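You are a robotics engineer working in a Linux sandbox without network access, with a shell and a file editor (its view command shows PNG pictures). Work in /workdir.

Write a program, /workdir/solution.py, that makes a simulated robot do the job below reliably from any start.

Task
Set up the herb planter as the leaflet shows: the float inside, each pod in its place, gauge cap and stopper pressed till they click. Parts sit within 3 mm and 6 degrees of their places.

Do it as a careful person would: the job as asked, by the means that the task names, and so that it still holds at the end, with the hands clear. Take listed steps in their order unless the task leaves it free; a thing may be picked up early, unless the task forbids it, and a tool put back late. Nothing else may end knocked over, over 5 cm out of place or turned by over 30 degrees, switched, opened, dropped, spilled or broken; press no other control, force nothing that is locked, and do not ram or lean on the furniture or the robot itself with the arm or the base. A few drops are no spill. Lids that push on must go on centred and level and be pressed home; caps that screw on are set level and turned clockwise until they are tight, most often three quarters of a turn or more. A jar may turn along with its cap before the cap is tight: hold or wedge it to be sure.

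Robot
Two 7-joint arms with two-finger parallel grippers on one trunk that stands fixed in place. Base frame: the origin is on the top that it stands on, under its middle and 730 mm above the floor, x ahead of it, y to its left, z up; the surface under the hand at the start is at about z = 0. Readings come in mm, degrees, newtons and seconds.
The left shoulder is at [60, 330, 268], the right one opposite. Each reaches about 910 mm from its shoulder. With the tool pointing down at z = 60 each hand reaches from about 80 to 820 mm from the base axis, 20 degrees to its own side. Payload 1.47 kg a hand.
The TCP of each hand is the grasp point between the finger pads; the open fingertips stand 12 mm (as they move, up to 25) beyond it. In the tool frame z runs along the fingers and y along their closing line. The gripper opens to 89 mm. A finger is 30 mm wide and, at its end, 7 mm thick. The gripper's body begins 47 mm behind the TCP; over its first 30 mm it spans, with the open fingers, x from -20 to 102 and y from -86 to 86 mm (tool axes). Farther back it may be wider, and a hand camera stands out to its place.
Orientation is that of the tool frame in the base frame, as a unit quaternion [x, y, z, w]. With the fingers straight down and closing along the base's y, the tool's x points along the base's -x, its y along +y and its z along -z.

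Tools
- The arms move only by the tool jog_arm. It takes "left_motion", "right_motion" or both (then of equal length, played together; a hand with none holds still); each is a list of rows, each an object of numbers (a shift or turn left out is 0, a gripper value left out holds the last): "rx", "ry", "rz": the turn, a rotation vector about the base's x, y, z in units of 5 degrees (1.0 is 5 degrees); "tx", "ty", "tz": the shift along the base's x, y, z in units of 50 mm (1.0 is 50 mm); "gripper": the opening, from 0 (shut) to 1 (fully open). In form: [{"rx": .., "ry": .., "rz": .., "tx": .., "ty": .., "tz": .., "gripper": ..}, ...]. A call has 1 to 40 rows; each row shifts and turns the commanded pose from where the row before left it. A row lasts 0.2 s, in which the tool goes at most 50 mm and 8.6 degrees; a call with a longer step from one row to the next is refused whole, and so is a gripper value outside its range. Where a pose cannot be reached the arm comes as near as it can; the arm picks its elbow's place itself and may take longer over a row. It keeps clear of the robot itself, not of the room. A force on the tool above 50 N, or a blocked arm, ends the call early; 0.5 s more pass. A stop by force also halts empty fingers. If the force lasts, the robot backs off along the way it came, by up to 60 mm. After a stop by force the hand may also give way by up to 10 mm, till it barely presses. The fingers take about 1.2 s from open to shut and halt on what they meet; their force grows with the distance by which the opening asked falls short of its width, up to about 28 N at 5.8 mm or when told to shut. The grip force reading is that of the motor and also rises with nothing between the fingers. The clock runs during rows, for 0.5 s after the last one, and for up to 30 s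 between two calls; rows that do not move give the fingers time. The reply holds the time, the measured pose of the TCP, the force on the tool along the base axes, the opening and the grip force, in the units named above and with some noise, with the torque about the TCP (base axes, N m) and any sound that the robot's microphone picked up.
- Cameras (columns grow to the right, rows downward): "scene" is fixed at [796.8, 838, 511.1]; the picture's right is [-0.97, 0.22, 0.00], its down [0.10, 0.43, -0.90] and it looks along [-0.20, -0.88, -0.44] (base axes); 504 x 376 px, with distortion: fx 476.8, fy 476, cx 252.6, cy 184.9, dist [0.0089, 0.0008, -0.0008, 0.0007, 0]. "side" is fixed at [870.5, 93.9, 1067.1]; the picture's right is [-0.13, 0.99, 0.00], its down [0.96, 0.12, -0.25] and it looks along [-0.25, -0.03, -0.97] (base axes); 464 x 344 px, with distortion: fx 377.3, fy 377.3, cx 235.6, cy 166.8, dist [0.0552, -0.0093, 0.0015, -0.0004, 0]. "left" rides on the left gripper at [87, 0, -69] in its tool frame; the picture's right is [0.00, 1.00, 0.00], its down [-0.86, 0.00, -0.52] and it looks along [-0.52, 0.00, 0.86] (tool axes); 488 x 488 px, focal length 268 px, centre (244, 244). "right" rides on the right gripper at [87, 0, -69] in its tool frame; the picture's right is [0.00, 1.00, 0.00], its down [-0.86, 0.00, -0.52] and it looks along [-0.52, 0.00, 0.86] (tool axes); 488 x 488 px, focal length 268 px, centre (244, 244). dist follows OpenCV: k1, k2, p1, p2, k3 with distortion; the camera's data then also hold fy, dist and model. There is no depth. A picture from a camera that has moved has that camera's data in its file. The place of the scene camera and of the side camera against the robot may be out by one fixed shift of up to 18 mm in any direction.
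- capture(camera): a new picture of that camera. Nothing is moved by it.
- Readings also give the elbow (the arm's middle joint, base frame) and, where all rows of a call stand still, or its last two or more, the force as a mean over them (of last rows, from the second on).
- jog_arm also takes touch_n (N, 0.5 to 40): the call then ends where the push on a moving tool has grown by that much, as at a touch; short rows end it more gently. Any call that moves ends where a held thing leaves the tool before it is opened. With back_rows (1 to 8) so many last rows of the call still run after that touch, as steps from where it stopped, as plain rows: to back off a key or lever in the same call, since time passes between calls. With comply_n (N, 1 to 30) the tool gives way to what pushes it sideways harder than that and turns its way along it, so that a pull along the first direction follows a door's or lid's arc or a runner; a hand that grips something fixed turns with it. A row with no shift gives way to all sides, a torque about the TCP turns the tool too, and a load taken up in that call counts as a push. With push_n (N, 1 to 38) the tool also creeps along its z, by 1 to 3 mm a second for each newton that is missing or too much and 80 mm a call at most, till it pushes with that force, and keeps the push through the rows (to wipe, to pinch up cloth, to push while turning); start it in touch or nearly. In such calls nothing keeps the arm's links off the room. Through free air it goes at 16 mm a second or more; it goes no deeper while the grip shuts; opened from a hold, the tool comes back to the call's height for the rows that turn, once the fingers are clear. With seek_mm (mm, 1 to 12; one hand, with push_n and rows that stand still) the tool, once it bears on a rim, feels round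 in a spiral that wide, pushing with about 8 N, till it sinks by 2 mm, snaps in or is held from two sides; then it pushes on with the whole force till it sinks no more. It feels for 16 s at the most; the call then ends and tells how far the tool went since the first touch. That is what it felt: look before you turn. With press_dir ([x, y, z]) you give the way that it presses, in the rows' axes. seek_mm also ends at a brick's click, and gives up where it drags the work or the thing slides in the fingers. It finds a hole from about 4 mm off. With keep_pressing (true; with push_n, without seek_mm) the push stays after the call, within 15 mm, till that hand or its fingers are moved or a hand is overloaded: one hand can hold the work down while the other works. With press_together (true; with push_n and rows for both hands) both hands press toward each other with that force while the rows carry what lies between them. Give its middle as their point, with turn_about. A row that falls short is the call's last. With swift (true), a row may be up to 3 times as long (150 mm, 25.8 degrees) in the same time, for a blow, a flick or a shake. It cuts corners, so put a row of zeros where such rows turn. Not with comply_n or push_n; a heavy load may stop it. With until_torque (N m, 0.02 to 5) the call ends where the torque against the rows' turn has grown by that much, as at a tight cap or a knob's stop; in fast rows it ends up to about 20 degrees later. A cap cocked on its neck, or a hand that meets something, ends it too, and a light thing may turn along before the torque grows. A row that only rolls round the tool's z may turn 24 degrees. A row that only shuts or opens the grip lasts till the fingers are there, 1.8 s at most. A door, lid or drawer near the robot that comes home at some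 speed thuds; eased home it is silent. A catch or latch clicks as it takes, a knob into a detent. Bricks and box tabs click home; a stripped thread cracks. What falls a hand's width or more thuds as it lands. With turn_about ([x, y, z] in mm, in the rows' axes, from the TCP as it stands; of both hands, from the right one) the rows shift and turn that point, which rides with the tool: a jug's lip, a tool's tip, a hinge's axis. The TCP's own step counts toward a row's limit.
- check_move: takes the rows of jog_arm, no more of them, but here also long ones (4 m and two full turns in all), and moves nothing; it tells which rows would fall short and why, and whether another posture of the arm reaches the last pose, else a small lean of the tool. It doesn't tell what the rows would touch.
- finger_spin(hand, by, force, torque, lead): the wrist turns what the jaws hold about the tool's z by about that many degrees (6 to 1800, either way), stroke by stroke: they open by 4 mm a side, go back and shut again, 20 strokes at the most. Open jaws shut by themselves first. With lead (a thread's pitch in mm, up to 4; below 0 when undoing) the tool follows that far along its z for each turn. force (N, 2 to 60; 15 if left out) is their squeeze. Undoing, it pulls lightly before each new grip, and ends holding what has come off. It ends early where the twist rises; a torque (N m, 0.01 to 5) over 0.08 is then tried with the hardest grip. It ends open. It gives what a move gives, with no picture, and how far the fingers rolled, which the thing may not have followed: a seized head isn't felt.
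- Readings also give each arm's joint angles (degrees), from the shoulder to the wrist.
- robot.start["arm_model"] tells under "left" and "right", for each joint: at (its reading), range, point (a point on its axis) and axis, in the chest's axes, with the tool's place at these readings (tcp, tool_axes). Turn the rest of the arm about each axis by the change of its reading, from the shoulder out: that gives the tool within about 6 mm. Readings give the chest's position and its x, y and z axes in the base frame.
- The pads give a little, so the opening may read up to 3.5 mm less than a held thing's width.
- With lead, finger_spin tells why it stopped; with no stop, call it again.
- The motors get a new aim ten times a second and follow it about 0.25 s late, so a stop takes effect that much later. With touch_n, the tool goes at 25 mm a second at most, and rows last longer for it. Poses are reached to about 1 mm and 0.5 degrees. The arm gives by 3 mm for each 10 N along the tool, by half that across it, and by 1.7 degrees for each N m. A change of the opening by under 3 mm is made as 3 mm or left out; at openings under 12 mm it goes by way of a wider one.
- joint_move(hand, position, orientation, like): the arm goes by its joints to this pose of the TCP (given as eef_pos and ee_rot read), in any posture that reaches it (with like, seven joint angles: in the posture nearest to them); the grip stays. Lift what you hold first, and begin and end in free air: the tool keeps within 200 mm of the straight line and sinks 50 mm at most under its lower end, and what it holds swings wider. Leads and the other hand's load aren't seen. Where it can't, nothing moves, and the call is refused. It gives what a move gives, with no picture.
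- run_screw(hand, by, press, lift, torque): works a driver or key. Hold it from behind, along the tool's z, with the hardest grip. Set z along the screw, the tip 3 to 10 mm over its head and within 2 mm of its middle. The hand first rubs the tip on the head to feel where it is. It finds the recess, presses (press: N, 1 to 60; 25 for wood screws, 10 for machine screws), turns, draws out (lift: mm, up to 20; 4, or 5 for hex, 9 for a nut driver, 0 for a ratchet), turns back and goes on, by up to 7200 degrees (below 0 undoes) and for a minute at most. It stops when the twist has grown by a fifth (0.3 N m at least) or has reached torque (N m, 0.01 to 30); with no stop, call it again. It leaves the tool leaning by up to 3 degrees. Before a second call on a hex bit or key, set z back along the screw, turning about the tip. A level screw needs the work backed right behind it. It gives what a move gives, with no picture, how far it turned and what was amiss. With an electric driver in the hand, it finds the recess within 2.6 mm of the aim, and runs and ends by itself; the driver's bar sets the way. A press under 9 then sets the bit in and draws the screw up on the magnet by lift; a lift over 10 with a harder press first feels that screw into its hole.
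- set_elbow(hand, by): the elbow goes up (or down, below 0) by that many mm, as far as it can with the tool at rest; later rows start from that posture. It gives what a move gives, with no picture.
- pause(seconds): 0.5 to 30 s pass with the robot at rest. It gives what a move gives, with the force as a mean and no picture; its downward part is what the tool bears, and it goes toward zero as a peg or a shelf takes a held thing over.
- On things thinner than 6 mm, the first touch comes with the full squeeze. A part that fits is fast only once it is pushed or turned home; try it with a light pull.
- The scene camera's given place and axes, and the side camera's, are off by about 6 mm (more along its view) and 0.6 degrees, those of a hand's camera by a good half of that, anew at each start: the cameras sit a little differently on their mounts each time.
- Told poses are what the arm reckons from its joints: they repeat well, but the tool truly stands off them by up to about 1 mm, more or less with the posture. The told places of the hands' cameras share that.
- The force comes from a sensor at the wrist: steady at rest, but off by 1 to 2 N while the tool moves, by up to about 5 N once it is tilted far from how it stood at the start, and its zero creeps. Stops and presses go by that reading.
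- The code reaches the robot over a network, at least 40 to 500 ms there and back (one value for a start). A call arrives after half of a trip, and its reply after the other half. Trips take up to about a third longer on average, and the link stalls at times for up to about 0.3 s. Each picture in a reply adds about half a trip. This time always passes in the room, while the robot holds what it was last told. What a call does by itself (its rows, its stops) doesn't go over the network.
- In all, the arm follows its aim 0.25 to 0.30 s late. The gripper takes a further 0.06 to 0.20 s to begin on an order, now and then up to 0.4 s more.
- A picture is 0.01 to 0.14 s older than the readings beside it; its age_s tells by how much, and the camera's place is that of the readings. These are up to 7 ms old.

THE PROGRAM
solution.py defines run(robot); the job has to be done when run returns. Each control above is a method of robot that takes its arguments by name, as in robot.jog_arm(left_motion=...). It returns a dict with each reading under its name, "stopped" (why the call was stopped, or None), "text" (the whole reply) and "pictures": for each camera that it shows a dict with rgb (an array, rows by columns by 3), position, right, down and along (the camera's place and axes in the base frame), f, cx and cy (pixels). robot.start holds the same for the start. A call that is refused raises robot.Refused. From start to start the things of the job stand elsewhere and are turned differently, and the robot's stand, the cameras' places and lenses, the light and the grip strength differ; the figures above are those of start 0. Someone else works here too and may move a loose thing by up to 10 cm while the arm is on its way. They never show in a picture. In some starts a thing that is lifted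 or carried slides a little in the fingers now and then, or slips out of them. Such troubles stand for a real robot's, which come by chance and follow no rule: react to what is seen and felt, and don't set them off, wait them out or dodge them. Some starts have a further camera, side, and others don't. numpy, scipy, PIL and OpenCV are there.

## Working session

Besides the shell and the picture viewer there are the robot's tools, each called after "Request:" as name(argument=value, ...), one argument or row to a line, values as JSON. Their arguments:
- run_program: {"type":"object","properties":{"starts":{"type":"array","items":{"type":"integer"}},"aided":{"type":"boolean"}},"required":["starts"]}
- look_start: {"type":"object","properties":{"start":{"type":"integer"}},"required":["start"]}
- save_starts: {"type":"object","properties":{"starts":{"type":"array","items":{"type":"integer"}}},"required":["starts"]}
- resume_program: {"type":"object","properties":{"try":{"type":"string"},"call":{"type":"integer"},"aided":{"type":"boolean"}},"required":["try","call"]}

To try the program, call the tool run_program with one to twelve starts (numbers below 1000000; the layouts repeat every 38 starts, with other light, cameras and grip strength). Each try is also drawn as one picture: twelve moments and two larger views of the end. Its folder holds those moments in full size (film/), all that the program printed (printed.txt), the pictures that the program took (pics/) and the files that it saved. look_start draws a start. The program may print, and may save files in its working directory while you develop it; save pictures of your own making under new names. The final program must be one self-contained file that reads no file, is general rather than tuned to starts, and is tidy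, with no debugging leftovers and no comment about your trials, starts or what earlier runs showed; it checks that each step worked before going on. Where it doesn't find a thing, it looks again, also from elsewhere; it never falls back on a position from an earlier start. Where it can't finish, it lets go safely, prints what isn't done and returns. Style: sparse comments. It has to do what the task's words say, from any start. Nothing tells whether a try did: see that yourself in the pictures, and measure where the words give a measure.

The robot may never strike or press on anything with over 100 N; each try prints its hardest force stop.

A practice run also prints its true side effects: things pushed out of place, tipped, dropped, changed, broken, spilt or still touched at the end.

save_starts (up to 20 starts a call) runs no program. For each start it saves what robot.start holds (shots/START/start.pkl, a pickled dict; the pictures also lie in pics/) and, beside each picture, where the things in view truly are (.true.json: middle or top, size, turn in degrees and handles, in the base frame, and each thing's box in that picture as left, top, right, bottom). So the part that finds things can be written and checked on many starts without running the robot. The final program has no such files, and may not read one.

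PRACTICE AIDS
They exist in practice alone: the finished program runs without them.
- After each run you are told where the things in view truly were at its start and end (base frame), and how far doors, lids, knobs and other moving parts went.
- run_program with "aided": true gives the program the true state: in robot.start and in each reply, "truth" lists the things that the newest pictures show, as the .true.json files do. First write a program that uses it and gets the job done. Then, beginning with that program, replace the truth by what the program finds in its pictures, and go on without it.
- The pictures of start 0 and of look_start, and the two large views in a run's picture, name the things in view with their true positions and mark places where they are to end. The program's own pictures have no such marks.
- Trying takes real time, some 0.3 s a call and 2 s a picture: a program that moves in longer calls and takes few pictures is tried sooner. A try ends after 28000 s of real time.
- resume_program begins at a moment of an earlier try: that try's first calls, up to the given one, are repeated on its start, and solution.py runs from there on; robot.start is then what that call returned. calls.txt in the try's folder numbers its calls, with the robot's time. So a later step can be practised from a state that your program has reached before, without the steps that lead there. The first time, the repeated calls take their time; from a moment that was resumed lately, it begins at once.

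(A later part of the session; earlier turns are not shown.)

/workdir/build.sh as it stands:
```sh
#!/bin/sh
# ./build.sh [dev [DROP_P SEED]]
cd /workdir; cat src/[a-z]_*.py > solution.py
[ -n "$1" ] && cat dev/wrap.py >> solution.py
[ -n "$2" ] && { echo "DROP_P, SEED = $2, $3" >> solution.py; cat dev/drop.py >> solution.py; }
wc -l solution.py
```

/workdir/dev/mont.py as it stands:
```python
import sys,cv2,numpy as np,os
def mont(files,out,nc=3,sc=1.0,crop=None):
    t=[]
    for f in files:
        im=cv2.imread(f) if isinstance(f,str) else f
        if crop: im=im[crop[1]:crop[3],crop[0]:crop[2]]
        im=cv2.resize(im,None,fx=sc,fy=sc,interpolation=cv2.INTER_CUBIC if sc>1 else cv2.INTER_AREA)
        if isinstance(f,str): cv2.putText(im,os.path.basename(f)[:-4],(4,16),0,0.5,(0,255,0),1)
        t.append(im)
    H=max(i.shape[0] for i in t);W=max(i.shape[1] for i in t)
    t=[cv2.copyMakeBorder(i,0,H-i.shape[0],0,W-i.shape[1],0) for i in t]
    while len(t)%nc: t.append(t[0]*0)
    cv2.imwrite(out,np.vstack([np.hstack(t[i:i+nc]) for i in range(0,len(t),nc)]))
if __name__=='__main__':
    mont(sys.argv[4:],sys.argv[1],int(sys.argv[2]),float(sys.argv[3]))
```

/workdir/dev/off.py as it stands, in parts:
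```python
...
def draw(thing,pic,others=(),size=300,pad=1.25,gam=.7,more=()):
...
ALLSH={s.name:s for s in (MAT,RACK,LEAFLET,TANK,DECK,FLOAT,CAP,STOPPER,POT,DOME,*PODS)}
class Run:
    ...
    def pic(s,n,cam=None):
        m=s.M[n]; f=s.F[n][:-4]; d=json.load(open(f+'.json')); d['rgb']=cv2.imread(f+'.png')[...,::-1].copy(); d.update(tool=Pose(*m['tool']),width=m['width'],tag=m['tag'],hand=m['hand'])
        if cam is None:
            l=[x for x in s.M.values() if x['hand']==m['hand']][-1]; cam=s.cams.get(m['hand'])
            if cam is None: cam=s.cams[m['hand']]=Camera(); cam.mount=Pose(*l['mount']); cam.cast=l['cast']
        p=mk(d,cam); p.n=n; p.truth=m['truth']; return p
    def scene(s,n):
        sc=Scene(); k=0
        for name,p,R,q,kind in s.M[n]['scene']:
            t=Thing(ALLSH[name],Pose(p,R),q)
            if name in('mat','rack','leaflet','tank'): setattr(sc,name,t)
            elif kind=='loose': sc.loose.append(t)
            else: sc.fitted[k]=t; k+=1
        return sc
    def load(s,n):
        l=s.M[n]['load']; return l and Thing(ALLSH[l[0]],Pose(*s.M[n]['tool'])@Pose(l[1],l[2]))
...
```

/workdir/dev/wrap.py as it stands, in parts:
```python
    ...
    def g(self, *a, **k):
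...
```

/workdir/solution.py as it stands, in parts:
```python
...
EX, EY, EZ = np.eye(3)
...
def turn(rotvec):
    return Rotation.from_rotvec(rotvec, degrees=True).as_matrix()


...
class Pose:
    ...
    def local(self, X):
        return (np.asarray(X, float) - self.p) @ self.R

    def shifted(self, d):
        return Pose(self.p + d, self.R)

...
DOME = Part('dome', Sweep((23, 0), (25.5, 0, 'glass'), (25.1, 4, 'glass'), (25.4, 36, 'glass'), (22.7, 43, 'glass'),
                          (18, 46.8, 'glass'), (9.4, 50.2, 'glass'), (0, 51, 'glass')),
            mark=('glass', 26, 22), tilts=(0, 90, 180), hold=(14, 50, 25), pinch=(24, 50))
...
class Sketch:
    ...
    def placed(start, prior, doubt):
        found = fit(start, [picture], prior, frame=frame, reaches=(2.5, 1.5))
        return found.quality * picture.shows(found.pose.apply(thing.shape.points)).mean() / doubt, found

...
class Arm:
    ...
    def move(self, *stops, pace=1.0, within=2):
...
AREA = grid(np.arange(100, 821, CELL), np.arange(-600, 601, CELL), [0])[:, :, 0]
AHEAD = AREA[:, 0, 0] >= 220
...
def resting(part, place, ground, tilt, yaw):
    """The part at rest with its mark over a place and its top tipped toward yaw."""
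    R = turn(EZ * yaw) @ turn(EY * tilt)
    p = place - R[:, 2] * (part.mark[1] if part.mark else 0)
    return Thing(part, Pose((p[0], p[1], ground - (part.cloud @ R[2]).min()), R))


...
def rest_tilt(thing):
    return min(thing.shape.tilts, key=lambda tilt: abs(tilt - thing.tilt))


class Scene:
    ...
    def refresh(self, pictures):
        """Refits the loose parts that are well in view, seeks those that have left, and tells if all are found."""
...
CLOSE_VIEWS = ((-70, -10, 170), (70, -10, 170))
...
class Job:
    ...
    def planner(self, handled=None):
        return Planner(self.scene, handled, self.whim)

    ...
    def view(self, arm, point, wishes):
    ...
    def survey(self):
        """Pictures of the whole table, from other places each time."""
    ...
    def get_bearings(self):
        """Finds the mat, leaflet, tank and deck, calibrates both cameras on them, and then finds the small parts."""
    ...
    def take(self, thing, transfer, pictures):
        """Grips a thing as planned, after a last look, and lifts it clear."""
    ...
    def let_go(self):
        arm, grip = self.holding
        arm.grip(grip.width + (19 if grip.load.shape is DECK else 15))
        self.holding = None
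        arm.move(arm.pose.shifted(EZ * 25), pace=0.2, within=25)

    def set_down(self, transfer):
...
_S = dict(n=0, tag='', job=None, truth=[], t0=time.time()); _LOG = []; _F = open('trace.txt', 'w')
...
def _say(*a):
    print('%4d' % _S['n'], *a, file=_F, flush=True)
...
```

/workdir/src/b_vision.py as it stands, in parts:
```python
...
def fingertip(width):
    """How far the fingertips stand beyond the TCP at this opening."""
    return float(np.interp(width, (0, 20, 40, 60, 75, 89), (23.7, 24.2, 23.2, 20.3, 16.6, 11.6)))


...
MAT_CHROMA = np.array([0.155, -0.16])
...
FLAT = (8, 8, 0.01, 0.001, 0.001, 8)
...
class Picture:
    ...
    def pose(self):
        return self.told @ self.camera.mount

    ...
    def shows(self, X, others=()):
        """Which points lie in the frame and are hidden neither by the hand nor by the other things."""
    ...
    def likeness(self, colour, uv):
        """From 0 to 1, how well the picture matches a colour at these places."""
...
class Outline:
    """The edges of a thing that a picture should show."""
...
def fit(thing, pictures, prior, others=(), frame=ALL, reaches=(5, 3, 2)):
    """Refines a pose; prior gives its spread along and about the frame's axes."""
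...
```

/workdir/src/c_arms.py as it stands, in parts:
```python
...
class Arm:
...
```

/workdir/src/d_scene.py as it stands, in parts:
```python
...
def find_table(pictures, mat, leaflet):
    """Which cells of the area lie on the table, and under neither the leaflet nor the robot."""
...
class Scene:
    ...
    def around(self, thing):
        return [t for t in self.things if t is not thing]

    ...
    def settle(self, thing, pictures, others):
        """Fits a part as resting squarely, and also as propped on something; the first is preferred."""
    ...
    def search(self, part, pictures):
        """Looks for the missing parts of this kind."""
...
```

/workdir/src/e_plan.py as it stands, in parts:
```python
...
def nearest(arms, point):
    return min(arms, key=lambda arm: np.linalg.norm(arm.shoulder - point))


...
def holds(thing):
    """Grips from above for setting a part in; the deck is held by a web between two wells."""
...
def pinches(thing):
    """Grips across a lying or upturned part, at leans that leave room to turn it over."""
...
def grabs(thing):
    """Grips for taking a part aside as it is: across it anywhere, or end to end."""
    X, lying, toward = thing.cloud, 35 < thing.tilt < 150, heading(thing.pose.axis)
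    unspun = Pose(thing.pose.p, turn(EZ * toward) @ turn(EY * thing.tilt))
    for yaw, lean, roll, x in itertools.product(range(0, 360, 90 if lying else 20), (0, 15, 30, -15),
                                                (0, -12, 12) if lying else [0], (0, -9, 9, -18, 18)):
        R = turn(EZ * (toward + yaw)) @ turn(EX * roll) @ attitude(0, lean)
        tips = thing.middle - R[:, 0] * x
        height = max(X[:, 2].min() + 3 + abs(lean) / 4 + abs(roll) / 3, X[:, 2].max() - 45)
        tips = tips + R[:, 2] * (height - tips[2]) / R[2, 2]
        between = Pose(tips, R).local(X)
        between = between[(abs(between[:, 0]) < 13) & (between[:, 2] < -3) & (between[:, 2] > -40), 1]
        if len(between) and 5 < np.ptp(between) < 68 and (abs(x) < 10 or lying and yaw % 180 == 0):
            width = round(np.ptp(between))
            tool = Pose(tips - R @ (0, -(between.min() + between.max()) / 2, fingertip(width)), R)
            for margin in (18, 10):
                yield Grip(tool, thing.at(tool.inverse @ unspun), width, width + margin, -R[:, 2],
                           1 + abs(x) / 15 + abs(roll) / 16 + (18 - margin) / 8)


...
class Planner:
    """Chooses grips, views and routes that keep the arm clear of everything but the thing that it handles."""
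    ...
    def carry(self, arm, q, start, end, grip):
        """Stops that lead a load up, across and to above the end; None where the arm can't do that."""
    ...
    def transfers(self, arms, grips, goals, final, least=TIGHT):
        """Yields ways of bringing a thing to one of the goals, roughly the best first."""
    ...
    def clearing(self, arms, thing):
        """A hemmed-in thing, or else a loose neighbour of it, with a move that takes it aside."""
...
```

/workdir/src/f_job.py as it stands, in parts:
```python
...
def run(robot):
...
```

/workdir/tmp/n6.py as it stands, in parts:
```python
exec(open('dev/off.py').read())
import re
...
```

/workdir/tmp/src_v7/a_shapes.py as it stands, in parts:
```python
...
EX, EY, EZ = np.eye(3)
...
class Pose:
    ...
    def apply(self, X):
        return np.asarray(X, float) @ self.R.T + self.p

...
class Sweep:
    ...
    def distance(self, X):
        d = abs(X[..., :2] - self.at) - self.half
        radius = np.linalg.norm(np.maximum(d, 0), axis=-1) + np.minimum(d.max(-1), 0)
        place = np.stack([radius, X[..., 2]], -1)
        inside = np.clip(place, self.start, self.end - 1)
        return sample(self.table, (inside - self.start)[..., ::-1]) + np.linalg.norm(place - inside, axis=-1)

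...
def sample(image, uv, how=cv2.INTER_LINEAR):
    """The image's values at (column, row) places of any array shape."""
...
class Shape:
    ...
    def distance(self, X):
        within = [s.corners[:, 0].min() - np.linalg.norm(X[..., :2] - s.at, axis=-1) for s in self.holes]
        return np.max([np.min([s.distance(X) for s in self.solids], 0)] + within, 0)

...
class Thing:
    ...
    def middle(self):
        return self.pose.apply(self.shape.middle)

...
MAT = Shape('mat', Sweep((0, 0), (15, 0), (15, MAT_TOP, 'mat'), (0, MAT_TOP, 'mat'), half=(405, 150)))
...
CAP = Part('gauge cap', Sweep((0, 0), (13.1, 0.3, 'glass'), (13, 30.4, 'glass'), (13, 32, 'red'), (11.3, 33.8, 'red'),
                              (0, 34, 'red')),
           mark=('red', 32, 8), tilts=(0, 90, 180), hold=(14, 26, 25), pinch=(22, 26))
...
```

Request:
resume_program(
  try="028_start613",
  call=164,
)

```text
start 613: the program ran to its end; ended at 815 s after 358 calls; force stops 0; side effects: none; picture: runs/031_start613/film.png
truly, at the start (base frame, mm): level float middle [665.0, 29.0, 48.0], turned 25.0 degrees; green planter deck middle [645.0, -190.0, 18.0], turned 90.0 degrees; black net pot middle [527.0, -295.0, 36.0], turned -73.0 degrees; purple basil pod middle [544.0, 386.0, 47.0], turned 86.0 degrees; clear dome middle [634.0, 93.0, 34.0], turned 6.0 degrees; black net pot middle [550.0, -210.0, 36.0], turned 168.0 degrees; yellow mint pod middle [357.0, 169.0, 16.0], turned 119.0 degrees; clear dome middle [536.0, 303.0, 34.0], turned -100.0 degrees; black net pot middle [495.0, -129.0, 36.0], turned 90.0 degrees; orange thyme pod middle [604.0, 257.0, 47.0], turned 23.0 degrees; clear dome middle [604.0, 467.0, 34.0], turned -94.0 degrees; gauge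 cap middle [668.0, 177.0, 21.0], turned -112.0 degrees; blue filler stopper middle [730.0, 120.0, 19.0], turned 102.0 degrees; white planter tank middle [495.0, 75.0, 38.0], turned 90.0 degrees; herb planter leaflet middle [229.0, -22.0, 133.0], turned 103.0 degrees; brown potting mat middle [585.0, 75.0, 12.0], turned 90.0 degrees
truly, at the end (base frame, mm): level float middle [472.0, -33.0, 53.0], turned -45.0 degrees; green planter deck middle [495.0, 76.0, 70.0], turned 90.0 degrees; black net pot middle [527.0, -295.0, 36.0], turned -73.0 degrees; purple basil pod middle [544.0, 386.0, 47.0], turned 86.0 degrees; clear dome middle [634.0, 93.0, 34.0], turned 6.0 degrees; black net pot middle [550.0, -210.0, 36.0], turned 168.0 degrees; yellow mint pod middle [357.0, 169.0, 16.0], turned 119.0 degrees; clear dome middle [536.0, 303.0, 34.0], turned -100.0 degrees; black net pot middle [495.0, -129.0, 36.0], turned 90.0 degrees; orange thyme pod middle [604.0, 257.0, 47.0], turned 23.0 degrees; clear dome middle [604.0, 467.0, 34.0], turned -94.0 degrees; gauge cap middle [157.0, 280.0, 13.0], turned 95.0 degrees; blue filler stopper middle [730.0, 120.0, 19.0], turned 102.0 degrees
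Trying again: the fingers missed the gauge cap
Trying again: a part has left its place
Trying again: the fingers missed the gauge cap
Trying again: a part has left its place
Trying again: a part has left its place
Trying again: the fingers missed the gauge cap
Trying again: a part has left its place
Trying again: the fingers missed the gauge cap
Trying again: the gauge cap is not to be seen
Trying again: a part has left its place
Not done: gauge cap not in place, stopper not in place, net pot not in place, net pot not in place, net pot not in place, basil pod not in place, mint pod not in place, thyme pod not in place, dome not in place, dome not in place, dome not in place
```

```bash
cd /workdir && grep -v "^       [^g]" runs/031_start613/trace.txt | cut -c1-200 | head -80; cat > tmp/n8.py <<'E'
exec(open('dev/off.py').read())
r=Run('031_start613'); I=[]
for n,m in r.M.items():
    if m['tag'] in ('advance','take') and len(I)<15:
        sc=r.scene(n); th=[t for t in sc.loose if t.shape is CAP]
        if th:
            im=draw(th[0],r.pic(n),pad=2.2); cv2.putText(im,'%d %s'%(n,m['tag']),(2,290),0,.5,(255,255,255),1); I.append(im)
mont(I,'tmp/n8.png',5)
E
python tmp/n8.py
```

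```text
   0 recover
  27     planter q0.70 d [-0.7  0.9  0. ] 0.11 
  27 stock 
       gauge cap@[158.4 273.9  12.7] t90 q0.28  
  27 == step 2 gauge cap t=327 real 67 cpu 42
  33 take gauge cap@[158.4 276.5  12.7] t90 q0.41  left lean 32->32 twist -150->-64 gap 9 to [ 612.4 -105.2   20.6] t90
  44 SETBACK the fingers missed the gauge cap
  44 recover
  72     planter q0.68 d [0.1 0.4 0. ] 0.09 
  72 stock 
       gauge cap@[158.4 276.5  12.7] t90 q0.41  
  72 == step 2 gauge cap t=416 real 143 cpu 49
  77     GONE gauge cap@[156.7 279.3  12.7] t90 q0.26 
  77 SETBACK a part has left its place
  77 recover
 102     planter q0.67 d [-0.2 -0.3 -0. ] -0.04 
 102 stock 
       gauge cap@[157.  279.7  12.7] t90 q0.28 
 102 == step 2 gauge cap t=451 real 185 cpu 59
 108 take gauge cap@[157.4 279.8  12.7] t90 q0.38  left lean 32->32 twist -154->-64 gap 8 to [ 612.4 -105.2   20.6] t90
 119 SETBACK the fingers missed the gauge cap
 119 recover
 147     planter q0.70 d [-0.1  0.   0. ] -0.03 
 147 stock 
       gauge cap@[156.7 280.3  12.7] t90 q0.27 
 147 == step 2 gauge cap t=518 real 256 cpu 70
 152     GONE gauge cap@[156.9 279.8  12.7] t90 q0.24 
 152 SETBACK a part has left its place
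 152 recover
 177     planter q0.72 d [ 0.1 -0.   0. ] 0.05 
 177 stock 
       gauge cap@[156.4 280.6  12.7] t90 q0.30 
 177 == step 2 gauge cap t=558 real 300 cpu 78
 182     GONE gauge cap@[156.9 279.9  12.7] t90 q0.23 
 182 SETBACK a part has left its place
 182 recover
 207     planter q0.67 d [ 0.2 -0.1 -0. ] -0.03 
 207 stock 
       gauge cap@[156.9 279.9  12.6] t91 q0.30 
 207 == step 2 gauge cap t=595 real 344 cpu 88
 212 take gauge cap@[157.  280.1  12.7] t90 q0.35  left lean 32->32 twist -154->-64 gap 8 to [ 612.4 -105.2   20.6] t90
 223 SETBACK the fingers missed the gauge cap
 223 recover
 251     planter q0.70 d [-0.2 -0.   0. ] 0.01 
 251 stock 
       gauge cap@[156.7 279.9  12.7] t90 q0.28 
 251 == step 2 gauge cap t=661 real 415 cpu 100
 256     GONE gauge cap@[156.8 279.8  12.7] t90 q0.24 
 256 SETBACK a part has left its place
 256 recover
 281     planter q0.69 d [0.1 0.2 0. ] -0.00 
 281 stock 
       gauge cap@[157.1 280.4  12.7] t90 q0.31 
 281 == step 2 gauge cap t=702 real 457 cpu 110
 286 take gauge cap@[157.1 280.2  12.7] t90 q0.35  left lean 32->32 twist -154->-64 gap 8 to [ 612.4 -105.2   20.6] t90
 297 SETBACK the fingers missed the gauge cap
 297 recover
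 325     planter q0.65 d [-0.2 -0.1 -0. ] 0.02 
 325 stock 
 325 == step 2 gauge cap t=764 real 510 cpu 121
 325 SETBACK the gauge cap is not to be seen
 325 recover
 351     planter q0.70 d [-0.1  0.3  0. ] -0.04 
 351 stock 
       gauge cap@[156.3 280.5  12.7] t90 q0.33 
 351 == step 2 gauge cap t=798 real 549 cpu 130
 356     GONE gauge cap@[156.8 279.9  12.7] t90 q0.24 
 356 SETBACK a part has left its place
 358 end t=815 real 565 cpu 132
```

View /workdir/tmp/n8.png

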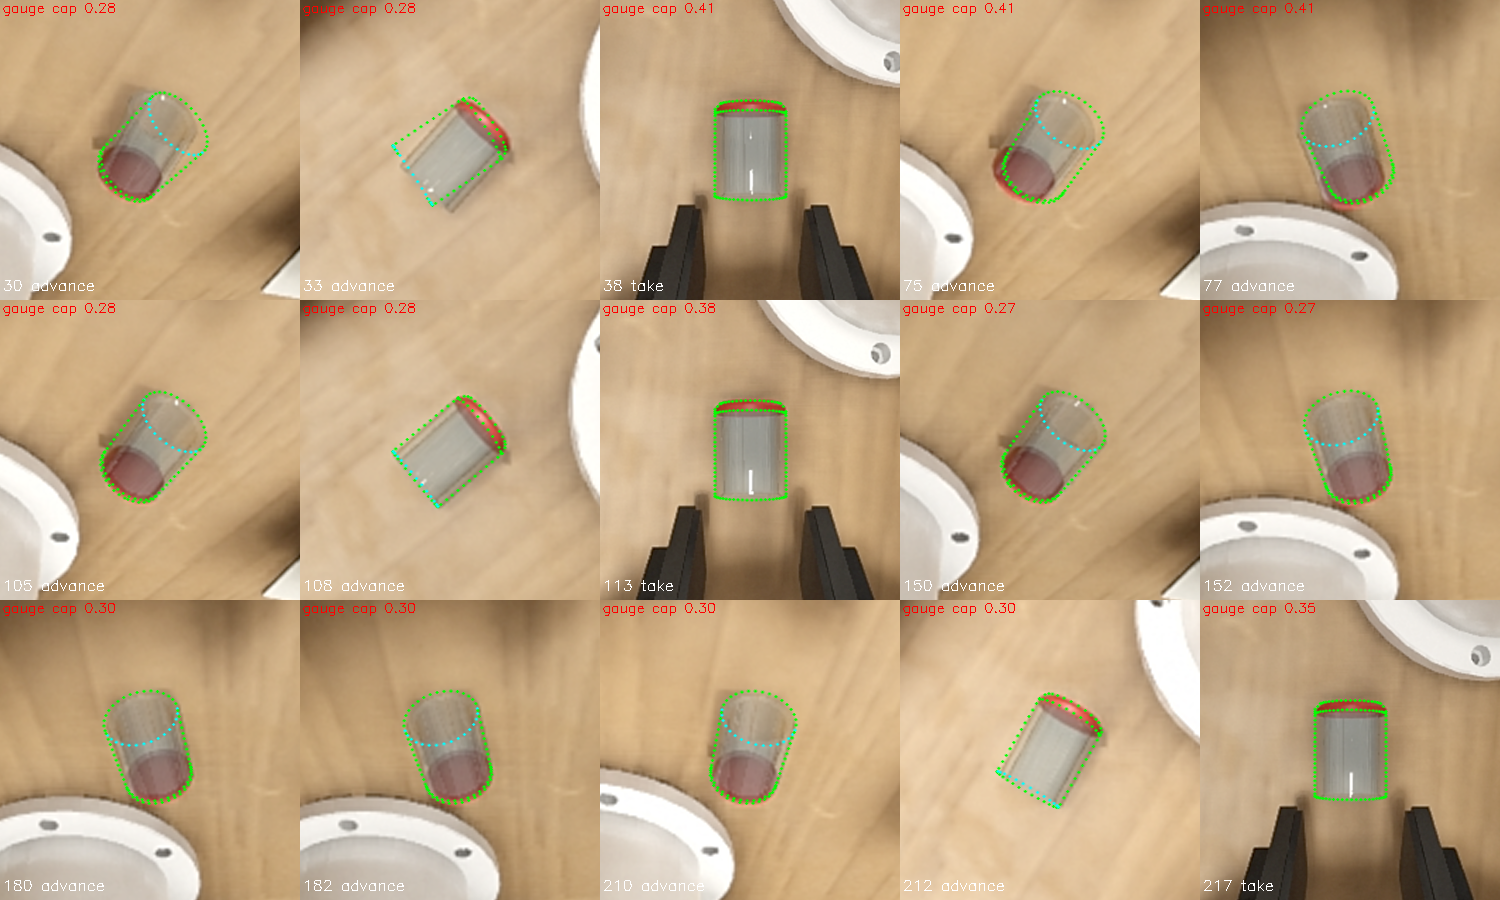

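```bash
cd /workdir && cat > tmp/n9.py <<'E'
exec(open('dev/off.py').read())
r=Run('031_start613'); rd=pickle.load(open('shots/5/start.pkl','rb')); arms=[Arm(None,rd,h) for h in ('left','right')]
sc=r.scene(38); sc.table=pickle.load(open('tmp/bear_028_start613.pkl','rb'))['table']; th=[t for t in sc.loose if t.shape is CAP][0]
t,tr=Planner(sc).clearing(arms,th); g=tr.grip
print('grip',g.pose.p,g.width,g.opening,'cap ends in tool',g.load.pose.apply([(0,0,0),(0,0,34)]),'tip',fingertip(g.width))
for m in pickle.load(open('runs/031_start613/moves.pkl','rb')):
    if 33<m[0]<50: print(*m)
for n in (77,150,108):
    p=r.pic(n); sc=r.scene(n); th=[t for t in sc.loose if t.shape is CAP][0]; th=fit(th,[p],FLAT); o=Outline(th,p); k=(o.inner=='glass')&~o.crease
    ch=p.chroma.astype('f4')-p.camera.cast.astype('f4'); brown=(ch@MAT_CHROMA/(MAT_CHROMA@MAT_CHROMA)).astype('f4')
    print(n,'%.2f'%th.quality,*[('%+.1f'%s,np.percentile(sample(brown,o.uv[k]+o.normal[k]*s),(20,50,80)).round(2).tolist()) for s in (-8,-4,-2.2,2.2,5)])
r=Run(sorted(os.path.basename(os.path.dirname(f)) for f in glob.glob('runs/*_start31[3-9]/meta.pkl'))[0]); c=0
for n,m in r.M.items():
    if m['tag']=='advance':
        p=r.pic(n); sc=r.scene(n)
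        for th in sc.loose:
            if th.shape.clear and np.linalg.norm(th.middle-p.pose.p)<220 and p.shows(th.cloud).all() and c<5:
                th=fit(th,[p],FLAT); o=Outline(th,p); k=(o.inner=='glass')&~o.crease; c+=1
                ch=p.chroma.astype('f4')-p.camera.cast.astype('f4'); brown=(ch@MAT_CHROMA/(MAT_CHROMA@MAT_CHROMA)).astype('f4')
                print(th.shape.name,'%.2f'%th.quality,*[('%+.1f'%s,round(float(np.median(sample(brown,o.uv[k]+o.normal[k]*s))),2)) for s in (-8,-4,-2.2,2.2,5)])
E
python tmp/n9.py; sed -n 195,212p runs/031_start613/calls.txt
```

```text
grip [192.66 275.84  34.73] 13 31 cap ends in tool [[ 3.28  0.59 28.1 ]
 [32.72  0.59 45.1 ]] tip 24.025
37 left [201.2 273.6 159.5] [201.36 273.99  48.9 ] [200.8 274.3  48.4] [-0.04  0.02 -0.04]
39 left [200.8 274.3  48.4] [201.39 274.5   48.9 ] [202.3 274.7  49.8] [-0.13 -0.01  0.06]
45 left [192.6 275.9  34.3] [192.6  275.9  159.42] [192.5 276.2 159.6] [0. 0. 0.]
77 0.24 ('-8.0', [0.69, 0.94, 1.0]) ('-4.0', [0.86, 1.06, 1.38]) ('-2.2', [1.01, 1.28, 1.48]) ('+2.2', [1.82, 1.88, 1.92]) ('+5.0', [1.82, 1.9, 1.99])
150 0.23 ('-8.0', [0.66, 0.89, 1.5]) ('-4.0', [0.94, 1.13, 1.5]) ('-2.2', [1.04, 1.3, 1.6]) ('+2.2', [1.63, 1.73, 1.88]) ('+5.0', [1.65, 1.8, 1.86])
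108 0.48 ('-8.0', [0.2, 0.25, 0.64]) ('-4.0', [0.56, 0.65, 0.85]) ('-2.2', [0.8, 0.85, 0.98]) ('+2.2', [1.06, 1.11, 1.24]) ('+5.0', [1.09, 1.15, 1.25])
195 363.0 s joint_move
196 366.6 s joint_move
197 366.7 s capture
198 370.6 s jog_arm
199 371.5 s jog_arm
200 372.9 s joint_move
201 374.6 s jog_arm
202 374.7 s capture
203 376.2 s jog_arm
204 377.9 s jog_arm
205 379.3 s jog_arm
206 380.1 s jog_arm
207 381.6 s jog_arm
208 382.4 s jog_arm
209 384.2 s jog_arm
210 386.0 s jog_arm
211 386.9 s jog_arm
212 390.7 s joint_moveTraceback (most recent call last):
  File "/workdir/tmp/n9.py", line 12, in <module>
    r=Run(sorted(os.path.basename(os.path.dirname(f)) for f in glob.glob('runs/*_start31[3-9]/meta.pkl'))[0]); c=0
          ~~~~~~~~~~~~~~~~~~~~~~~~~~~~~~~~~~~~~~~~~~~~~~~~~~~~~~~~~~~~~~~~~~~~~~~~~~~~~~~~~~~~~~~~~~~~~~~^^^
IndexError: list index out of range
```

```bash
cd /workdir && cat > tmp/n10.py <<'E'
exec(open('dev/off.py').read())
for f in sorted(glob.glob('runs/*/meta.pkl')):
    try: M=pickle.load(open(f,'rb'))
    except Exception: continue
    seen={}
    for m in M:
        mat=[s for s in m['scene'] if s[0]=='mat']
        if not mat: continue
        mt=Thing(MAT,Pose(mat[0][1],mat[0][2]))
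        for name,p,R,q,kind in m['scene']:
            if kind=='loose' and name in('dome','gauge cap'):
                t=Thing(ALLSH[name],Pose(p,R)); d=mt.distance(t.middle*(1,1,0)+EZ*4)
                if d>0: seen.setdefault((name,tuple((t.middle//25).tolist())),[]).append((m['n'],t.middle.round(),round(t.tilt),round(float(q),2)))
    for k,v in seen.items(): print(f.split('/')[1],k[0],v[0][0],v[-1][0],v[0][1],v[0][2],sorted({x[3] for x in v}))
TT=pickle.load(open('tmp/T.pkl','rb'))
print([(s,t['name'],t['centre']) for s in TT for t in TT[s] if ('dome' in t['name'] and t['centre'][2]<32) or ('gauge' in t['name'] and t['centre'][2]<19)])
E
python tmp/n10.py | cut -c1-200; ls runs/*/meta.pkl | wc -l; df -h /workdir | tail -1
```

```text
016_start18 dome 53 630 [584. 407.  32.] 15 [0.52, 0.53, 0.54, 0.55, 0.57, 0.58, 0.6, 0.62]
018_start114 gauge cap 146 154 [370. 135.  13.] 90 [0.0, 0.32]
018_start114 gauge cap 173 180 [370. 150.  17.] 0 [0.0, 0.29]
018_start122 dome 54 605 [685. 408.  32.] 19 [0.45, 0.54, 0.55, 0.6, 0.62, 0.7]
018_start130 dome 53 631 [762. 187.  32.] 17 [0.38, 0.4, 0.41, 0.45, 0.47, 0.48, 0.51, 0.55, 0.6, 0.61]
019_start114 gauge cap 146 180 [370. 135.  13.] 90 [0.0, 0.36, 0.42]
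019_start114 gauge cap 173 175 [370. 150.  17.] 0 [0.0]
020_start102 dome 53 641 [666. 407.  32.] 11 [0.48, 0.49, 0.51, 0.52, 0.53, 0.54, 0.56, 0.57, 0.6, 0.62]
021_start107 dome 54 379 [674. 412.  33.] 0 [0.42, 0.46, 0.47, 0.5, 0.51, 0.55]
022_start107 dome 54 748 [675. 412.  33.] 0 [0.44, 0.46, 0.47, 0.49, 0.55, 0.56, 0.6]
022_start107 gauge cap 226 233 [385. 181.  13.] 90 [0.0, 0.31]
022_start107 gauge cap 251 254 [250. 165.  17.] 0 [0.0]
022_start107 gauge cap 260 260 [249. 166.  17.] 0 [0.51]
022_start107 dome 305 611 [675. 410.  31.] 15 [0.36, 0.56, 0.59]
022_start108 dome 54 593 [628. 410.  31.] 15 [0.51, 0.6, 0.65, 0.67, 0.69, 0.7]
022_start110 gauge cap 200 208 [220. 195.  17.] 0 [0.0, 0.57]
023_start168 dome 53 614 [760. 186.  32.] 17 [0.37, 0.38, 0.4, 0.43, 0.45, 0.47, 0.49, 0.5, 0.59]
029_start613 gauge cap 30 117 [158. 274.  13.] 90 [0.29]
029_start613 gauge cap 120 350 [158. 277.  13.] 90 [0.28, 0.3, 0.32, 0.33, 0.34, 0.38, 0.4, 0.41]
031_start613 gauge cap 30 33 [158. 274.  13.] 90 [0.28]
031_start613 gauge cap 38 356 [158. 276.  13.] 90 [0.27, 0.28, 0.3, 0.31, 0.33, 0.35, 0.38, 0.41]
[(8, 'clear dome', [686.0, 407.0, 31.0]), (18, 'clear dome', [585.0, 407.0, 31.0]), (26, 'clear dome', [666.0, 407.0, 31.0]), (31, 'clear dome', [674.0, 409.0, 31.0]), (32, 'clear dome', [629.0, 410.0
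29
/dev/vda        252G  6.0G   76G   8% /
```

```bash
cd /workdir && python - <<'E'
def sub(p,*pairs):
    s=open(p).read()
    for a,b in pairs:
        assert s.count(a)==1,(p,a,s.count(a)); s=s.replace(a,b)
    open(p,'w').write(s)
sub('src/e_plan.py',
('''        between = Pose(tips, R).local(X)
        between = between[(abs(between[:, 0]) < 13) & (between[:, 2] < -3) & (between[:, 2] > -40), 1]
        if len(between) and 5 < np.ptp(between) < 68 and (abs(x) < 10 or lying and yaw % 180 == 0):
''','''        Y = Pose(tips, R).local(X)
        between, beyond = (Y[(abs(Y[:, 0]) < 13) & (Y[:, 2] < depth) & (Y[:, 2] > -40), 1] for depth in (-3, 8))
        if len(between) and np.ptp(beyond) - 2 < np.ptp(between) < 68 and (abs(x) < 10 or lying and yaw % 180 == 0):
'''))
E
cat > dev/wood.py <<'E'


# ================= practice only: puts the clear parts on bare wood and takes pictures of them
def _work(self):
    self.get_bearings(); sc = self.scene; rng = np.random.default_rng(int(abs(sc.tank.pose.p[1]) * 100)); placed = []
    for k, thing in enumerate([t for t in sc.loose if t.shape is DOME] + [t for t in sc.loose if t.shape is CAP]):
        try:
            P = self.view(nearest(self.arms, thing.middle), thing.middle, CLOSE_VIEWS); sc.refresh(P); pl = self.planner(thing)
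            ok = (cv2.erode((sc.table & (pl.relief == 0)).astype('u1'), np.ones((27, 27), 'u1')) > 0) & AHEAD[:, None]
            X = AREA[ok][::7]; X = X[np.min([t.distance(X + EZ * 20) for t in pl.others], 0) > 50]; X = X[rng.permutation(len(X))[:12]]
            goals = [resting(thing.shape, x, 0, rest_tilt(thing), y) for x in X for y in range(0, 360, 60)]
            tr = next(pl.transfers(self.arms, list(holds(thing) if thing.tilt < 35 else pinches(thing)), goals, False), None)
            if not tr: _say('no way', thing.shape.name); continue
            self.take(thing, tr, P)
            if k in (1, 2):
                arm = tr.arm; self.carry(tr); arm.move(tr.place.shifted(EZ * 40)); way = np.sign(arm.pose.R[0, 0])
                arm.move(Pose(arm.pose.p, arm.pose.R @ turn(EY * way * (50 if k == 1 else 62))), within=30); self.let_go(); sc.loose.append(tr.goal)
            else: self.set_down(tr)
            placed.append(tr.goal.middle)
        except Setback as e:
            _say('SETBACK', e)
            if self.holding: self.let_go()
    _say('== surveys'); sc.loose = [t for t in sc.loose if not t.shape.clear]
    for _ in range(2): self.survey()
    _S['tag'] = 'close'
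    for x in [np.array(x['centre']) for x in _S['truth'] if 'dome' in x['name'] or 'gauge' in x['name']]:
        with contextlib.suppress(Setback): self.view(nearest(self.arms, x), x, CLOSE_VIEWS)
Job.work = _work
E
./build.sh dev; cat dev/wood.py >> solution.py
```

```text
1850 solution.py
```

Request:
run_program(
  starts=[101,108,116,613],
  aided=true,
)

```text
start 101: the program ran to its end; ended at 359 s after 222 calls; force stops 0; side effects: none; picture: runs/032_start101/film.png
truly, at the start (base frame, mm): level float middle [680.0, 113.0, 48.0], turned -43.0 degrees; green planter deck middle [672.0, -346.0, 18.0], turned 90.0 degrees; black net pot middle [495.0, -455.0, 36.0], turned 90.0 degrees; purple basil pod middle [711.0, 246.0, 47.0], turned 77.0 degrees; clear dome middle [625.0, 130.0, 34.0], turned 90.0 degrees; black net pot middle [469.0, -361.0, 36.0], turned 21.0 degrees; yellow mint pod middle [474.0, 334.0, 47.0], turned 19.0 degrees; clear dome middle [603.0, 26.0, 34.0], turned 21.0 degrees; black net pot middle [513.0, -273.0, 36.0], turned -145.0 degrees; orange thyme pod middle [538.0, 126.0, 47.0], turned -88.0 degrees; clear dome middle [692.0, 321.0, 34.0], turned 9.0 degrees; gauge cap middle [708.0, -130.0, 21.0], turned -10.0 degrees; blue filler stopper middle [720.0, -74.0, 19.0], turned 147.0 degrees; herb planter leaflet middle [268.0, -159.0, 133.0], turned 89.0 degrees; white planter tank middle [495.0, -75.0, 38.0], turned 90.0 degrees; brown potting mat middle [585.0, -75.0, 12.0], turned 90.0 degrees
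truly, at the end (base frame, mm): level float middle [680.0, 113.0, 48.0], turned -43.0 degrees; green planter deck middle [672.0, -346.0, 18.0], turned 90.0 degrees; black net pot middle [495.0, -455.0, 36.0], turned 90.0 degrees; purple basil pod middle [711.0, 246.0, 47.0], turned 77.0 degrees; clear dome middle [370.0, 131.0, 26.0], turned 90.0 degrees; black net pot middle [469.0, -361.0, 36.0], turned 21.0 degrees; yellow mint pod middle [474.0, 334.0, 47.0], turned 19.0 degrees; clear dome middle [217.0, 210.0, 26.0], turned 121.0 degrees; black net pot middle [513.0, -273.0, 36.0], turned -145.0 degrees; orange thyme pod middle [538.0, 126.0, 47.0], turned -88.0 degrees; clear dome middle [237.0, 310.0, 26.0], turned -113.0 degrees; gauge cap middle [284.0, -489.0, 13.0], turned 90.0 degrees; blue filler stopper middle [720.0, -74.0, 19.0], turned 147.0 degrees; herb planter leaflet middle [268.0, -159.0, 133.0], turned 89.0 degrees
Not done: float not in place, deck not in place, gauge cap not in place, stopper not in place, net pot not in place, net pot not in place, net pot not in place, basil pod not in place, mint pod not in place, thyme pod not in place, dome not in place, dome not in place, dome not in place

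start 108: the program ran to its end; ended at 379 s after 207 calls; force stops 0; side effects: none; picture: runs/032_start108/film.png
truly, at the start (base frame, mm): level float middle [657.0, -30.0, 48.0], turned -26.0 degrees; green planter deck middle [664.0, -295.0, 18.0], turned 101.0 degrees; black net pot middle [532.0, -404.0, 36.0], turned 16.0 degrees; purple basil pod middle [713.0, 215.0, 47.0], turned -163.0 degrees; clear dome middle [625.0, 180.0, 34.0], turned 90.0 degrees; black net pot middle [495.0, -317.0, 36.0], turned 90.0 degrees; yellow mint pod middle [521.0, 357.0, 47.0], turned -12.0 degrees; clear dome middle [641.0, 254.0, 34.0], turned -60.0 degrees; black net pot middle [510.0, -234.0, 36.0], turned -21.0 degrees; orange thyme pod middle [562.0, 179.0, 47.0], turned 9.0 degrees; clear dome middle [629.0, 410.0, 31.0], turned -157.0 degrees; gauge cap middle [677.0, 125.0, 21.0], turned -2.0 degrees; blue filler stopper middle [723.0, -17.0, 19.0], turned 21.0 degrees; white planter tank middle [495.0, -25.0, 38.0], turned 90.0 degrees; herb planter leaflet middle [217.0, -39.0, 133.0], turned 92.0 degrees; brown potting mat middle [585.0, -25.0, 12.0], turned 90.0 degrees
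truly, at the end (base frame, mm): level float middle [657.0, -30.0, 48.0], turned -26.0 degrees; green planter deck middle [664.0, -295.0, 18.0], turned 101.0 degrees; black net pot middle [532.0, -404.0, 36.0], turned 16.0 degrees; purple basil pod middle [713.0, 215.0, 47.0], turned -163.0 degrees; clear dome middle [215.0, 242.0, 26.0], turned -153.0 degrees; black net pot middle [495.0, -317.0, 36.0], turned 90.0 degrees; yellow mint pod middle [521.0, 357.0, 47.0], turned -12.0 degrees; clear dome middle [374.0, 255.0, 26.0], turned -60.0 degrees; black net pot middle [510.0, -234.0, 36.0], turned -21.0 degrees; orange thyme pod middle [562.0, 179.0, 47.0], turned 9.0 degrees; clear dome middle [325.0, 59.0, 29.0], turned -66.0 degrees; gauge cap middle [674.0, 215.0, 21.0], turned -166.0 degrees; blue filler stopper middle [723.0, -17.0, 19.0], turned 21.0 degrees
Not done: float not in place, deck not in place, gauge cap not in place, stopper not in place, net pot not in place, net pot not in place, net pot not in place, basil pod not in place, mint pod not in place, thyme pod not in place, dome not in place, dome not in place, dome not in place

start 116: the program ran to its end; ended at 355 s after 223 calls; force stops 0; side effects: none; picture: runs/032_start116/film.png
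truly, at the start (base frame, mm): level float middle [443.0, -187.0, 48.0], turned 12.0 degrees; green planter deck middle [664.0, -287.0, 18.0], turned 104.0 degrees; black net pot middle [541.0, -434.0, 36.0], turned 90.0 degrees; purple basil pod middle [726.0, 318.0, 47.0], turned -168.0 degrees; clear dome middle [619.0, 96.0, 34.0], turned -108.0 degrees; black net pot middle [497.0, -354.0, 36.0], turned -39.0 degrees; yellow mint pod middle [466.0, 385.0, 47.0], turned -100.0 degrees; clear dome middle [592.0, 261.0, 34.0], turned -46.0 degrees; black net pot middle [477.0, -257.0, 36.0], turned 103.0 degrees; orange thyme pod middle [642.0, -55.0, 47.0], turned 45.0 degrees; clear dome middle [641.0, 393.0, 34.0], turned 68.0 degrees; gauge cap middle [714.0, 24.0, 21.0], turned -115.0 degrees; blue filler stopper middle [734.0, 88.0, 19.0], turned -109.0 degrees; white planter tank middle [495.0, -25.0, 38.0], turned 90.0 degrees; herb planter leaflet middle [236.0, -98.0, 133.0], turned 92.0 degrees; brown potting mat middle [585.0, -25.0, 12.0], turned 90.0 degrees
truly, at the end (base frame, mm): level float middle [443.0, -187.0, 48.0], turned 12.0 degrees; green planter deck middle [664.0, -287.0, 18.0], turned 104.0 degrees; black net pot middle [541.0, -434.0, 36.0], turned 90.0 degrees; purple basil pod middle [726.0, 318.0, 47.0], turned -168.0 degrees; clear dome middle [394.0, 114.0, 26.0], turned 170.0 degrees; black net pot middle [497.0, -354.0, 36.0], turned -39.0 degrees; yellow mint pod middle [466.0, 385.0, 47.0], turned -100.0 degrees; clear dome middle [367.0, 294.0, 26.0], turned -46.0 degrees; black net pot middle [477.0, -257.0, 36.0], turned 103.0 degrees; orange thyme pod middle [642.0, -55.0, 47.0], turned 45.0 degrees; clear dome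 middle [261.0, 242.0, 26.0], turned 57.0 degrees; gauge cap middle [397.0, -90.0, 13.0], turned 90.0 degrees; blue filler stopper middle [734.0, 88.0, 19.0], turned -109.0 degrees; herb planter leaflet middle [205.0, -112.0, 133.0], turned 99.0 degrees
Not done: float not in place, deck not in place, gauge cap not in place, stopper not in place, net pot not in place, net pot not in place, net pot not in place, basil pod not in place, mint pod not in place, thyme pod not in place, dome not in place, dome not in place, dome not in place

start 613: the program ran to its end; ended at 352 s after 215 calls; force stops 0; side effects: none; picture: runs/032_start613/film.png
truly, at the start (base frame, mm): level float middle [665.0, 29.0, 48.0], turned 25.0 degrees; green planter deck middle [645.0, -190.0, 18.0], turned 90.0 degrees; black net pot middle [527.0, -295.0, 36.0], turned -73.0 degrees; purple basil pod middle [544.0, 386.0, 47.0], turned 86.0 degrees; clear dome middle [634.0, 93.0, 34.0], turned 6.0 degrees; black net pot middle [550.0, -210.0, 36.0], turned 168.0 degrees; yellow mint pod middle [357.0, 169.0, 16.0], turned 119.0 degrees; clear dome middle [536.0, 303.0, 34.0], turned -100.0 degrees; black net pot middle [495.0, -129.0, 36.0], turned 90.0 degrees; orange thyme pod middle [604.0, 257.0, 47.0], turned 23.0 degrees; clear dome middle [604.0, 467.0, 34.0], turned -94.0 degrees; gauge cap middle [668.0, 177.0, 21.0], turned -112.0 degrees; blue filler stopper middle [730.0, 120.0, 19.0], turned 102.0 degrees; white planter tank middle [495.0, 75.0, 38.0], turned 90.0 degrees; herb planter leaflet middle [229.0, -22.0, 133.0], turned 103.0 degrees; brown potting mat middle [585.0, 75.0, 12.0], turned 90.0 degrees
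truly, at the end (base frame, mm): level float middle [665.0, 29.0, 48.0], turned 25.0 degrees; green planter deck middle [645.0, -190.0, 18.0], turned 90.0 degrees; black net pot middle [527.0, -295.0, 36.0], turned -73.0 degrees; purple basil pod middle [544.0, 386.0, 47.0], turned 86.0 degrees; clear dome middle [488.0, 163.0, 39.0], turned -18.0 degrees; black net pot middle [550.0, -210.0, 36.0], turned 168.0 degrees; yellow mint pod middle [357.0, 169.0, 16.0], turned 119.0 degrees; clear dome middle [404.0, 469.0, 31.0], turned -112.0 degrees; black net pot middle [495.0, -129.0, 36.0], turned 90.0 degrees; orange thyme pod middle [604.0, 257.0, 47.0], turned 23.0 degrees; clear dome middle [391.0, 316.0, 26.0], turned -77.0 degrees; gauge cap middle [393.0, 427.0, 13.0], turned -30.0 degrees; blue filler stopper middle [730.0, 120.0, 19.0], turned 102.0 degrees
Not done: float not in place, deck not in place, gauge cap not in place, stopper not in place, net pot not in place, net pot not in place, net pot not in place, basil pod not in place, mint pod not in place, thyme pod not in place, dome not in place, dome not in place, dome not in place
```

```bash
cd /workdir && python - <<'E'
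import pickle
M=pickle.load(open('runs/032_start116/meta.pkl','rb')); last=None
for m in M:
    for t in m['truth'] or []:
        if 'leaflet' in t['name']:
            if last is None or t['centre']!=last[1]: print(m['n'],m['tag'],t['centre'],'before:',last)
            last=(m['n'],t['centre'])
E
grep -v "^       " runs/032_start116/trace.txt | cut -c1-170
cat > tmp/w1.py <<'E'
exec(open('dev/off.py').read())
def truth_of(r):
    T={}
    L=[m for m in r.M.values() if m['tag'] in('survey','close')][12:]; out=[]
    for m in L:
        for t in m['truth'] or []:
            if ('dome' in t['name'] or 'gauge' in t['name']) and all(np.linalg.norm(np.array(t['centre'])-o['centre'])>12 for o in out): out.append(t)
    return out
def case(run):
    r=Run(run); ns=[n for n,m in r.M.items() if m['tag']=='survey']; cl=[n for n,m in r.M.items() if m['tag']=='close']; T=truth_of(r)
    for j in (1,2):
        P=[r.pic(n) for n in ns[12*j:12*j+12]]; sc=r.scene(ns[-1]); sc.table=find_table(P,sc.mat,sc.leaflet)
        for part in (CAP,DOME): sc.search(part,P)
        out=[]
        for t in T:
            f=[x for x in sc.loose if x.shape.clear and np.linalg.norm(x.middle-t['centre'])<12]
            o='%s%s t%.0f: '%(t['name'][:5],np.round(t['centre']).astype(int).tolist(),t['tilt'])
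            if f:
                o+='q%.2f t%.0f'%(f[0].quality,f[0].tilt)
                C=[r.pic(n) for n in cl if np.linalg.norm(r.M[n]['tool'][0][:2]-t['centre'][:2])<70]
                g=sc.settle(f[0],C,sc.around(f[0])) if C else f[0]; o+=' close q%.2f e%.1f'%(g.quality,np.linalg.norm(g.middle-t['centre']))
            else: o+='MISSING'
            out.append(o)
        false=['FALSE %s%s q%.2f'%(x.shape.name,x.middle.round(),x.quality) for x in sc.loose if x.shape.clear and all(np.linalg.norm(x.middle-t['centre'])>=12 for t in T)]
        print(run[-3:],j,' | '.join(out+false),flush=True)
if __name__=='__main__':
    for s in sys.argv[1:]: case('032_start'+s)
E
(python tmp/w1.py 101 108 > tmp/w1a.txt 2>&1 & python tmp/w1.py 116 613 > tmp/w1b.txt 2>&1; wait); cat tmp/w1a.txt tmp/w1b.txt
```

```text
7 survey [236.0, -98.0, 133.0] before: None
103  [205.0, -112.0, 133.0] before: (90, [236.0, -98.0, 133.0])
  51     planter q0.88 d [-0.1  0.   0. ] -0.06 err[ 0.3  0.4 -0.
  51 bearings [(array([ 0.4,  2.7, -9.9]), array([ 0.1, -0. , -0.1])), (array([ 1.5,  0.1, -1.8]), array([ 0.3,  0.1, -0.1]))] 
  55 take dome@[592.  261.5  33.5] t0 q0.66 err[-0.   0.5 -0.5] left lean 0->0 twist 7->7 gap 20 to [367.  294.   25.5] t0
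  66     held w48.0 [ 0.1  0.  -0.3] q [ 14.  26.  -7. 113.   5.  42.   4.]
  68     load q0.67 d [-0.2  0.  -0.1] turn [-0.  0. -0.] err[-0.6  0.2  0.7]
  70     jog_arm {'touch_n': 4} [366.9 294.   35.7] F [-0.3 -0.1  0.5] w48.0 stopped in row 13 (left hand): touch 
  70     let go [366.8 293.9   0.4] tilt 0.1
  80 take dome@[619.4  96.6  33.5] t0 q0.63 err[ 0.4  0.6 -0.5] left lean 0->0 twist 38->46 gap 20 to [337.  162.   25.5] t0
  91     held w49.2 [-0.7  0.   0.7] q [23. 38. -1. 93.  1. 50. 37.]
  94     jog_arm {} [337.8 163.   76.1] F [-1.6 -3.  -0.5] w49.2 stopped in row 9 (left hand): the arm was blocked 
  94 SETBACK the left arm stopped: stopped in row 9 (left hand): the arm was blocked; the commanded pose is now the measured one
  94     let go [362.8 169.4  50.4] tilt 46.6
 105 take dome@[640.9 393.1  33.5] t0 q0.52 err[-0.1  0.1 -0.5] left lean 0->0 twist -21->14 gap 20 to [352.  171.   25.5] t0
 116     held w48.9 [-0.3  0.  -0.2] q [  9.  35. -18.  99.  13.  48. -30.]
 119     let go [382.1 163.3  58.3] tilt 61.9
 129 take gauge cap@[712.   26.   20.7] t90 q0.64 err[ 1.   1.  -0.3] right lean 20->20 twist 38->-36 gap 12 to [397.  -90.   12.7] t90
 141     held w25.2 [-0.1  0.  -0.4] q [ 24.  54.   2.  69.  17.  42. -54.]
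 143     load q0.55 d [-0.1  0.  -0.2] turn [ 0.  0. -0.] err[-0.2  0.9 -0.6]
 145     jog_arm {'touch_n': 4} [385.6 -89.7  29.5] F [-0.6 -0.7  0.4] w25.2 stopped in row 14 (right hand): touch 
 145     let go [413.7 -89.6  12.2] tilt 90.0
 148 == surveys
 223 end t=355 real 482 cpu 81
101 1 clear[370, 131, 26] t0: q0.43 t0 close q0.47 e0.9 | clear[217, 210, 26] t180: q0.62 t0 close q0.33 e8.0 | clear[237, 310, 26] t90: q0.64 t90 close q0.64 e1.5 | gauge[284, -489, 13] t90: q0.50 t90 close q0.44 e0.7
101 2 clear[370, 131, 26] t0: q0.45 t0 close q0.47 e0.9 | clear[217, 210, 26] t180: q0.61 t180 close q0.70 e1.1 | clear[237, 310, 26] t90: q0.69 t90 close q0.64 e1.5 | gauge[284, -489, 13] t90: q0.47 t90 close q0.44 e0.7
108 1 clear[215, 242, 26] t90: q0.51 t90 close q0.66 e0.9 | clear[374, 255, 26] t0: q0.52 t0 close q0.53 e1.0 | clear[325, 59, 29] t152: q0.50 t154 close q0.52 e2.1 | gauge[674, 215, 21] t90: q0.54 t90 close q0.65 e1.2
108 2 clear[215, 242, 26] t90: q0.54 t90 close q0.66 e0.9 | clear[374, 255, 26] t0: q0.52 t0 close q0.53 e1.0 | clear[325, 59, 29] t152: MISSING | gauge[674, 215, 21] t90: q0.47 t90 close q0.65 e1.2 | FALSE dome[ 523. -141.   43.] q0.31
116 1 clear[394, 114, 26] t96: q0.51 t90 close q0.50 e1.1 | clear[367, 294, 26] t0: MISSING | clear[261, 242, 26] t90: MISSING | gauge[397, -90, 13] t90: q0.50 t90 close q0.52 e0.5 | FALSE dome[250. 249.  26.] q0.37 | FALSE dome[ 523. -139.   43.] q0.28
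116 2 clear[394, 114, 26] t96: q0.52 t96 close q0.50 e1.1 | clear[367, 294, 26] t0: MISSING | clear[261, 242, 26] t90: q0.36 t104 close q0.42 e4.4 | gauge[397, -90, 13] t90: q0.41 t90 close q0.52 e0.5 | FALSE dome[ 523. -139.   43.] q0.29
613 1 clear[488, 163, 39] t0: MISSING | clear[404, 469, 31] t13: q0.38 t0 close q0.48 e0.7 | clear[391, 316, 26] t90: q0.41 t90 close q0.48 e3.3 | gauge[393, 427, 13] t90: q0.41 t90 close q0.38 e1.1 | FALSE dome[466. 185.  38.] q0.31
613 2 clear[488, 163, 39] t0: MISSING | clear[404, 469, 31] t13: MISSING | clear[391, 316, 26] t90: q0.40 t90 close q0.48 e3.3 | gauge[393, 427, 13] t90: q0.42 t90 close q0.38 e1.1 | FALSE dome[467. -36.  41.] q0.32 | FALSE dome[526. -34.  44.] q0.32
```

```bash
cd /workdir && cat > tmp/w2.py <<'E'
__name__='x'; exec(open('tmp/w1.py').read()); I=[]
for run,ks in (('032_start116',(13,14)),('032_start613',(12,16))):
    r=Run(run); ns=[n for n,m in r.M.items() if m['tag']=='survey']
    for k in ks:
        p=r.pic(ns[k]); ch=p.chroma.astype('f4')-p.camera.cast.astype('f4'); brown=(ch@MAT_CHROMA/(MAT_CHROMA@MAT_CHROMA)).astype('f4')
        p.likeness('glass',np.zeros((1,2)))
        I+=[cv2.resize(x,(380,380),interpolation=cv2.INTER_AREA) for x in (p.rgb[...,::-1].copy(),cv2.applyColorMap(np.clip(brown*100,0,255).astype('u1'),cv2.COLORMAP_TURBO))]
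mont(I,'tmp/w2.png',4)
E
python tmp/w2.py
```

```text
(no output)
```

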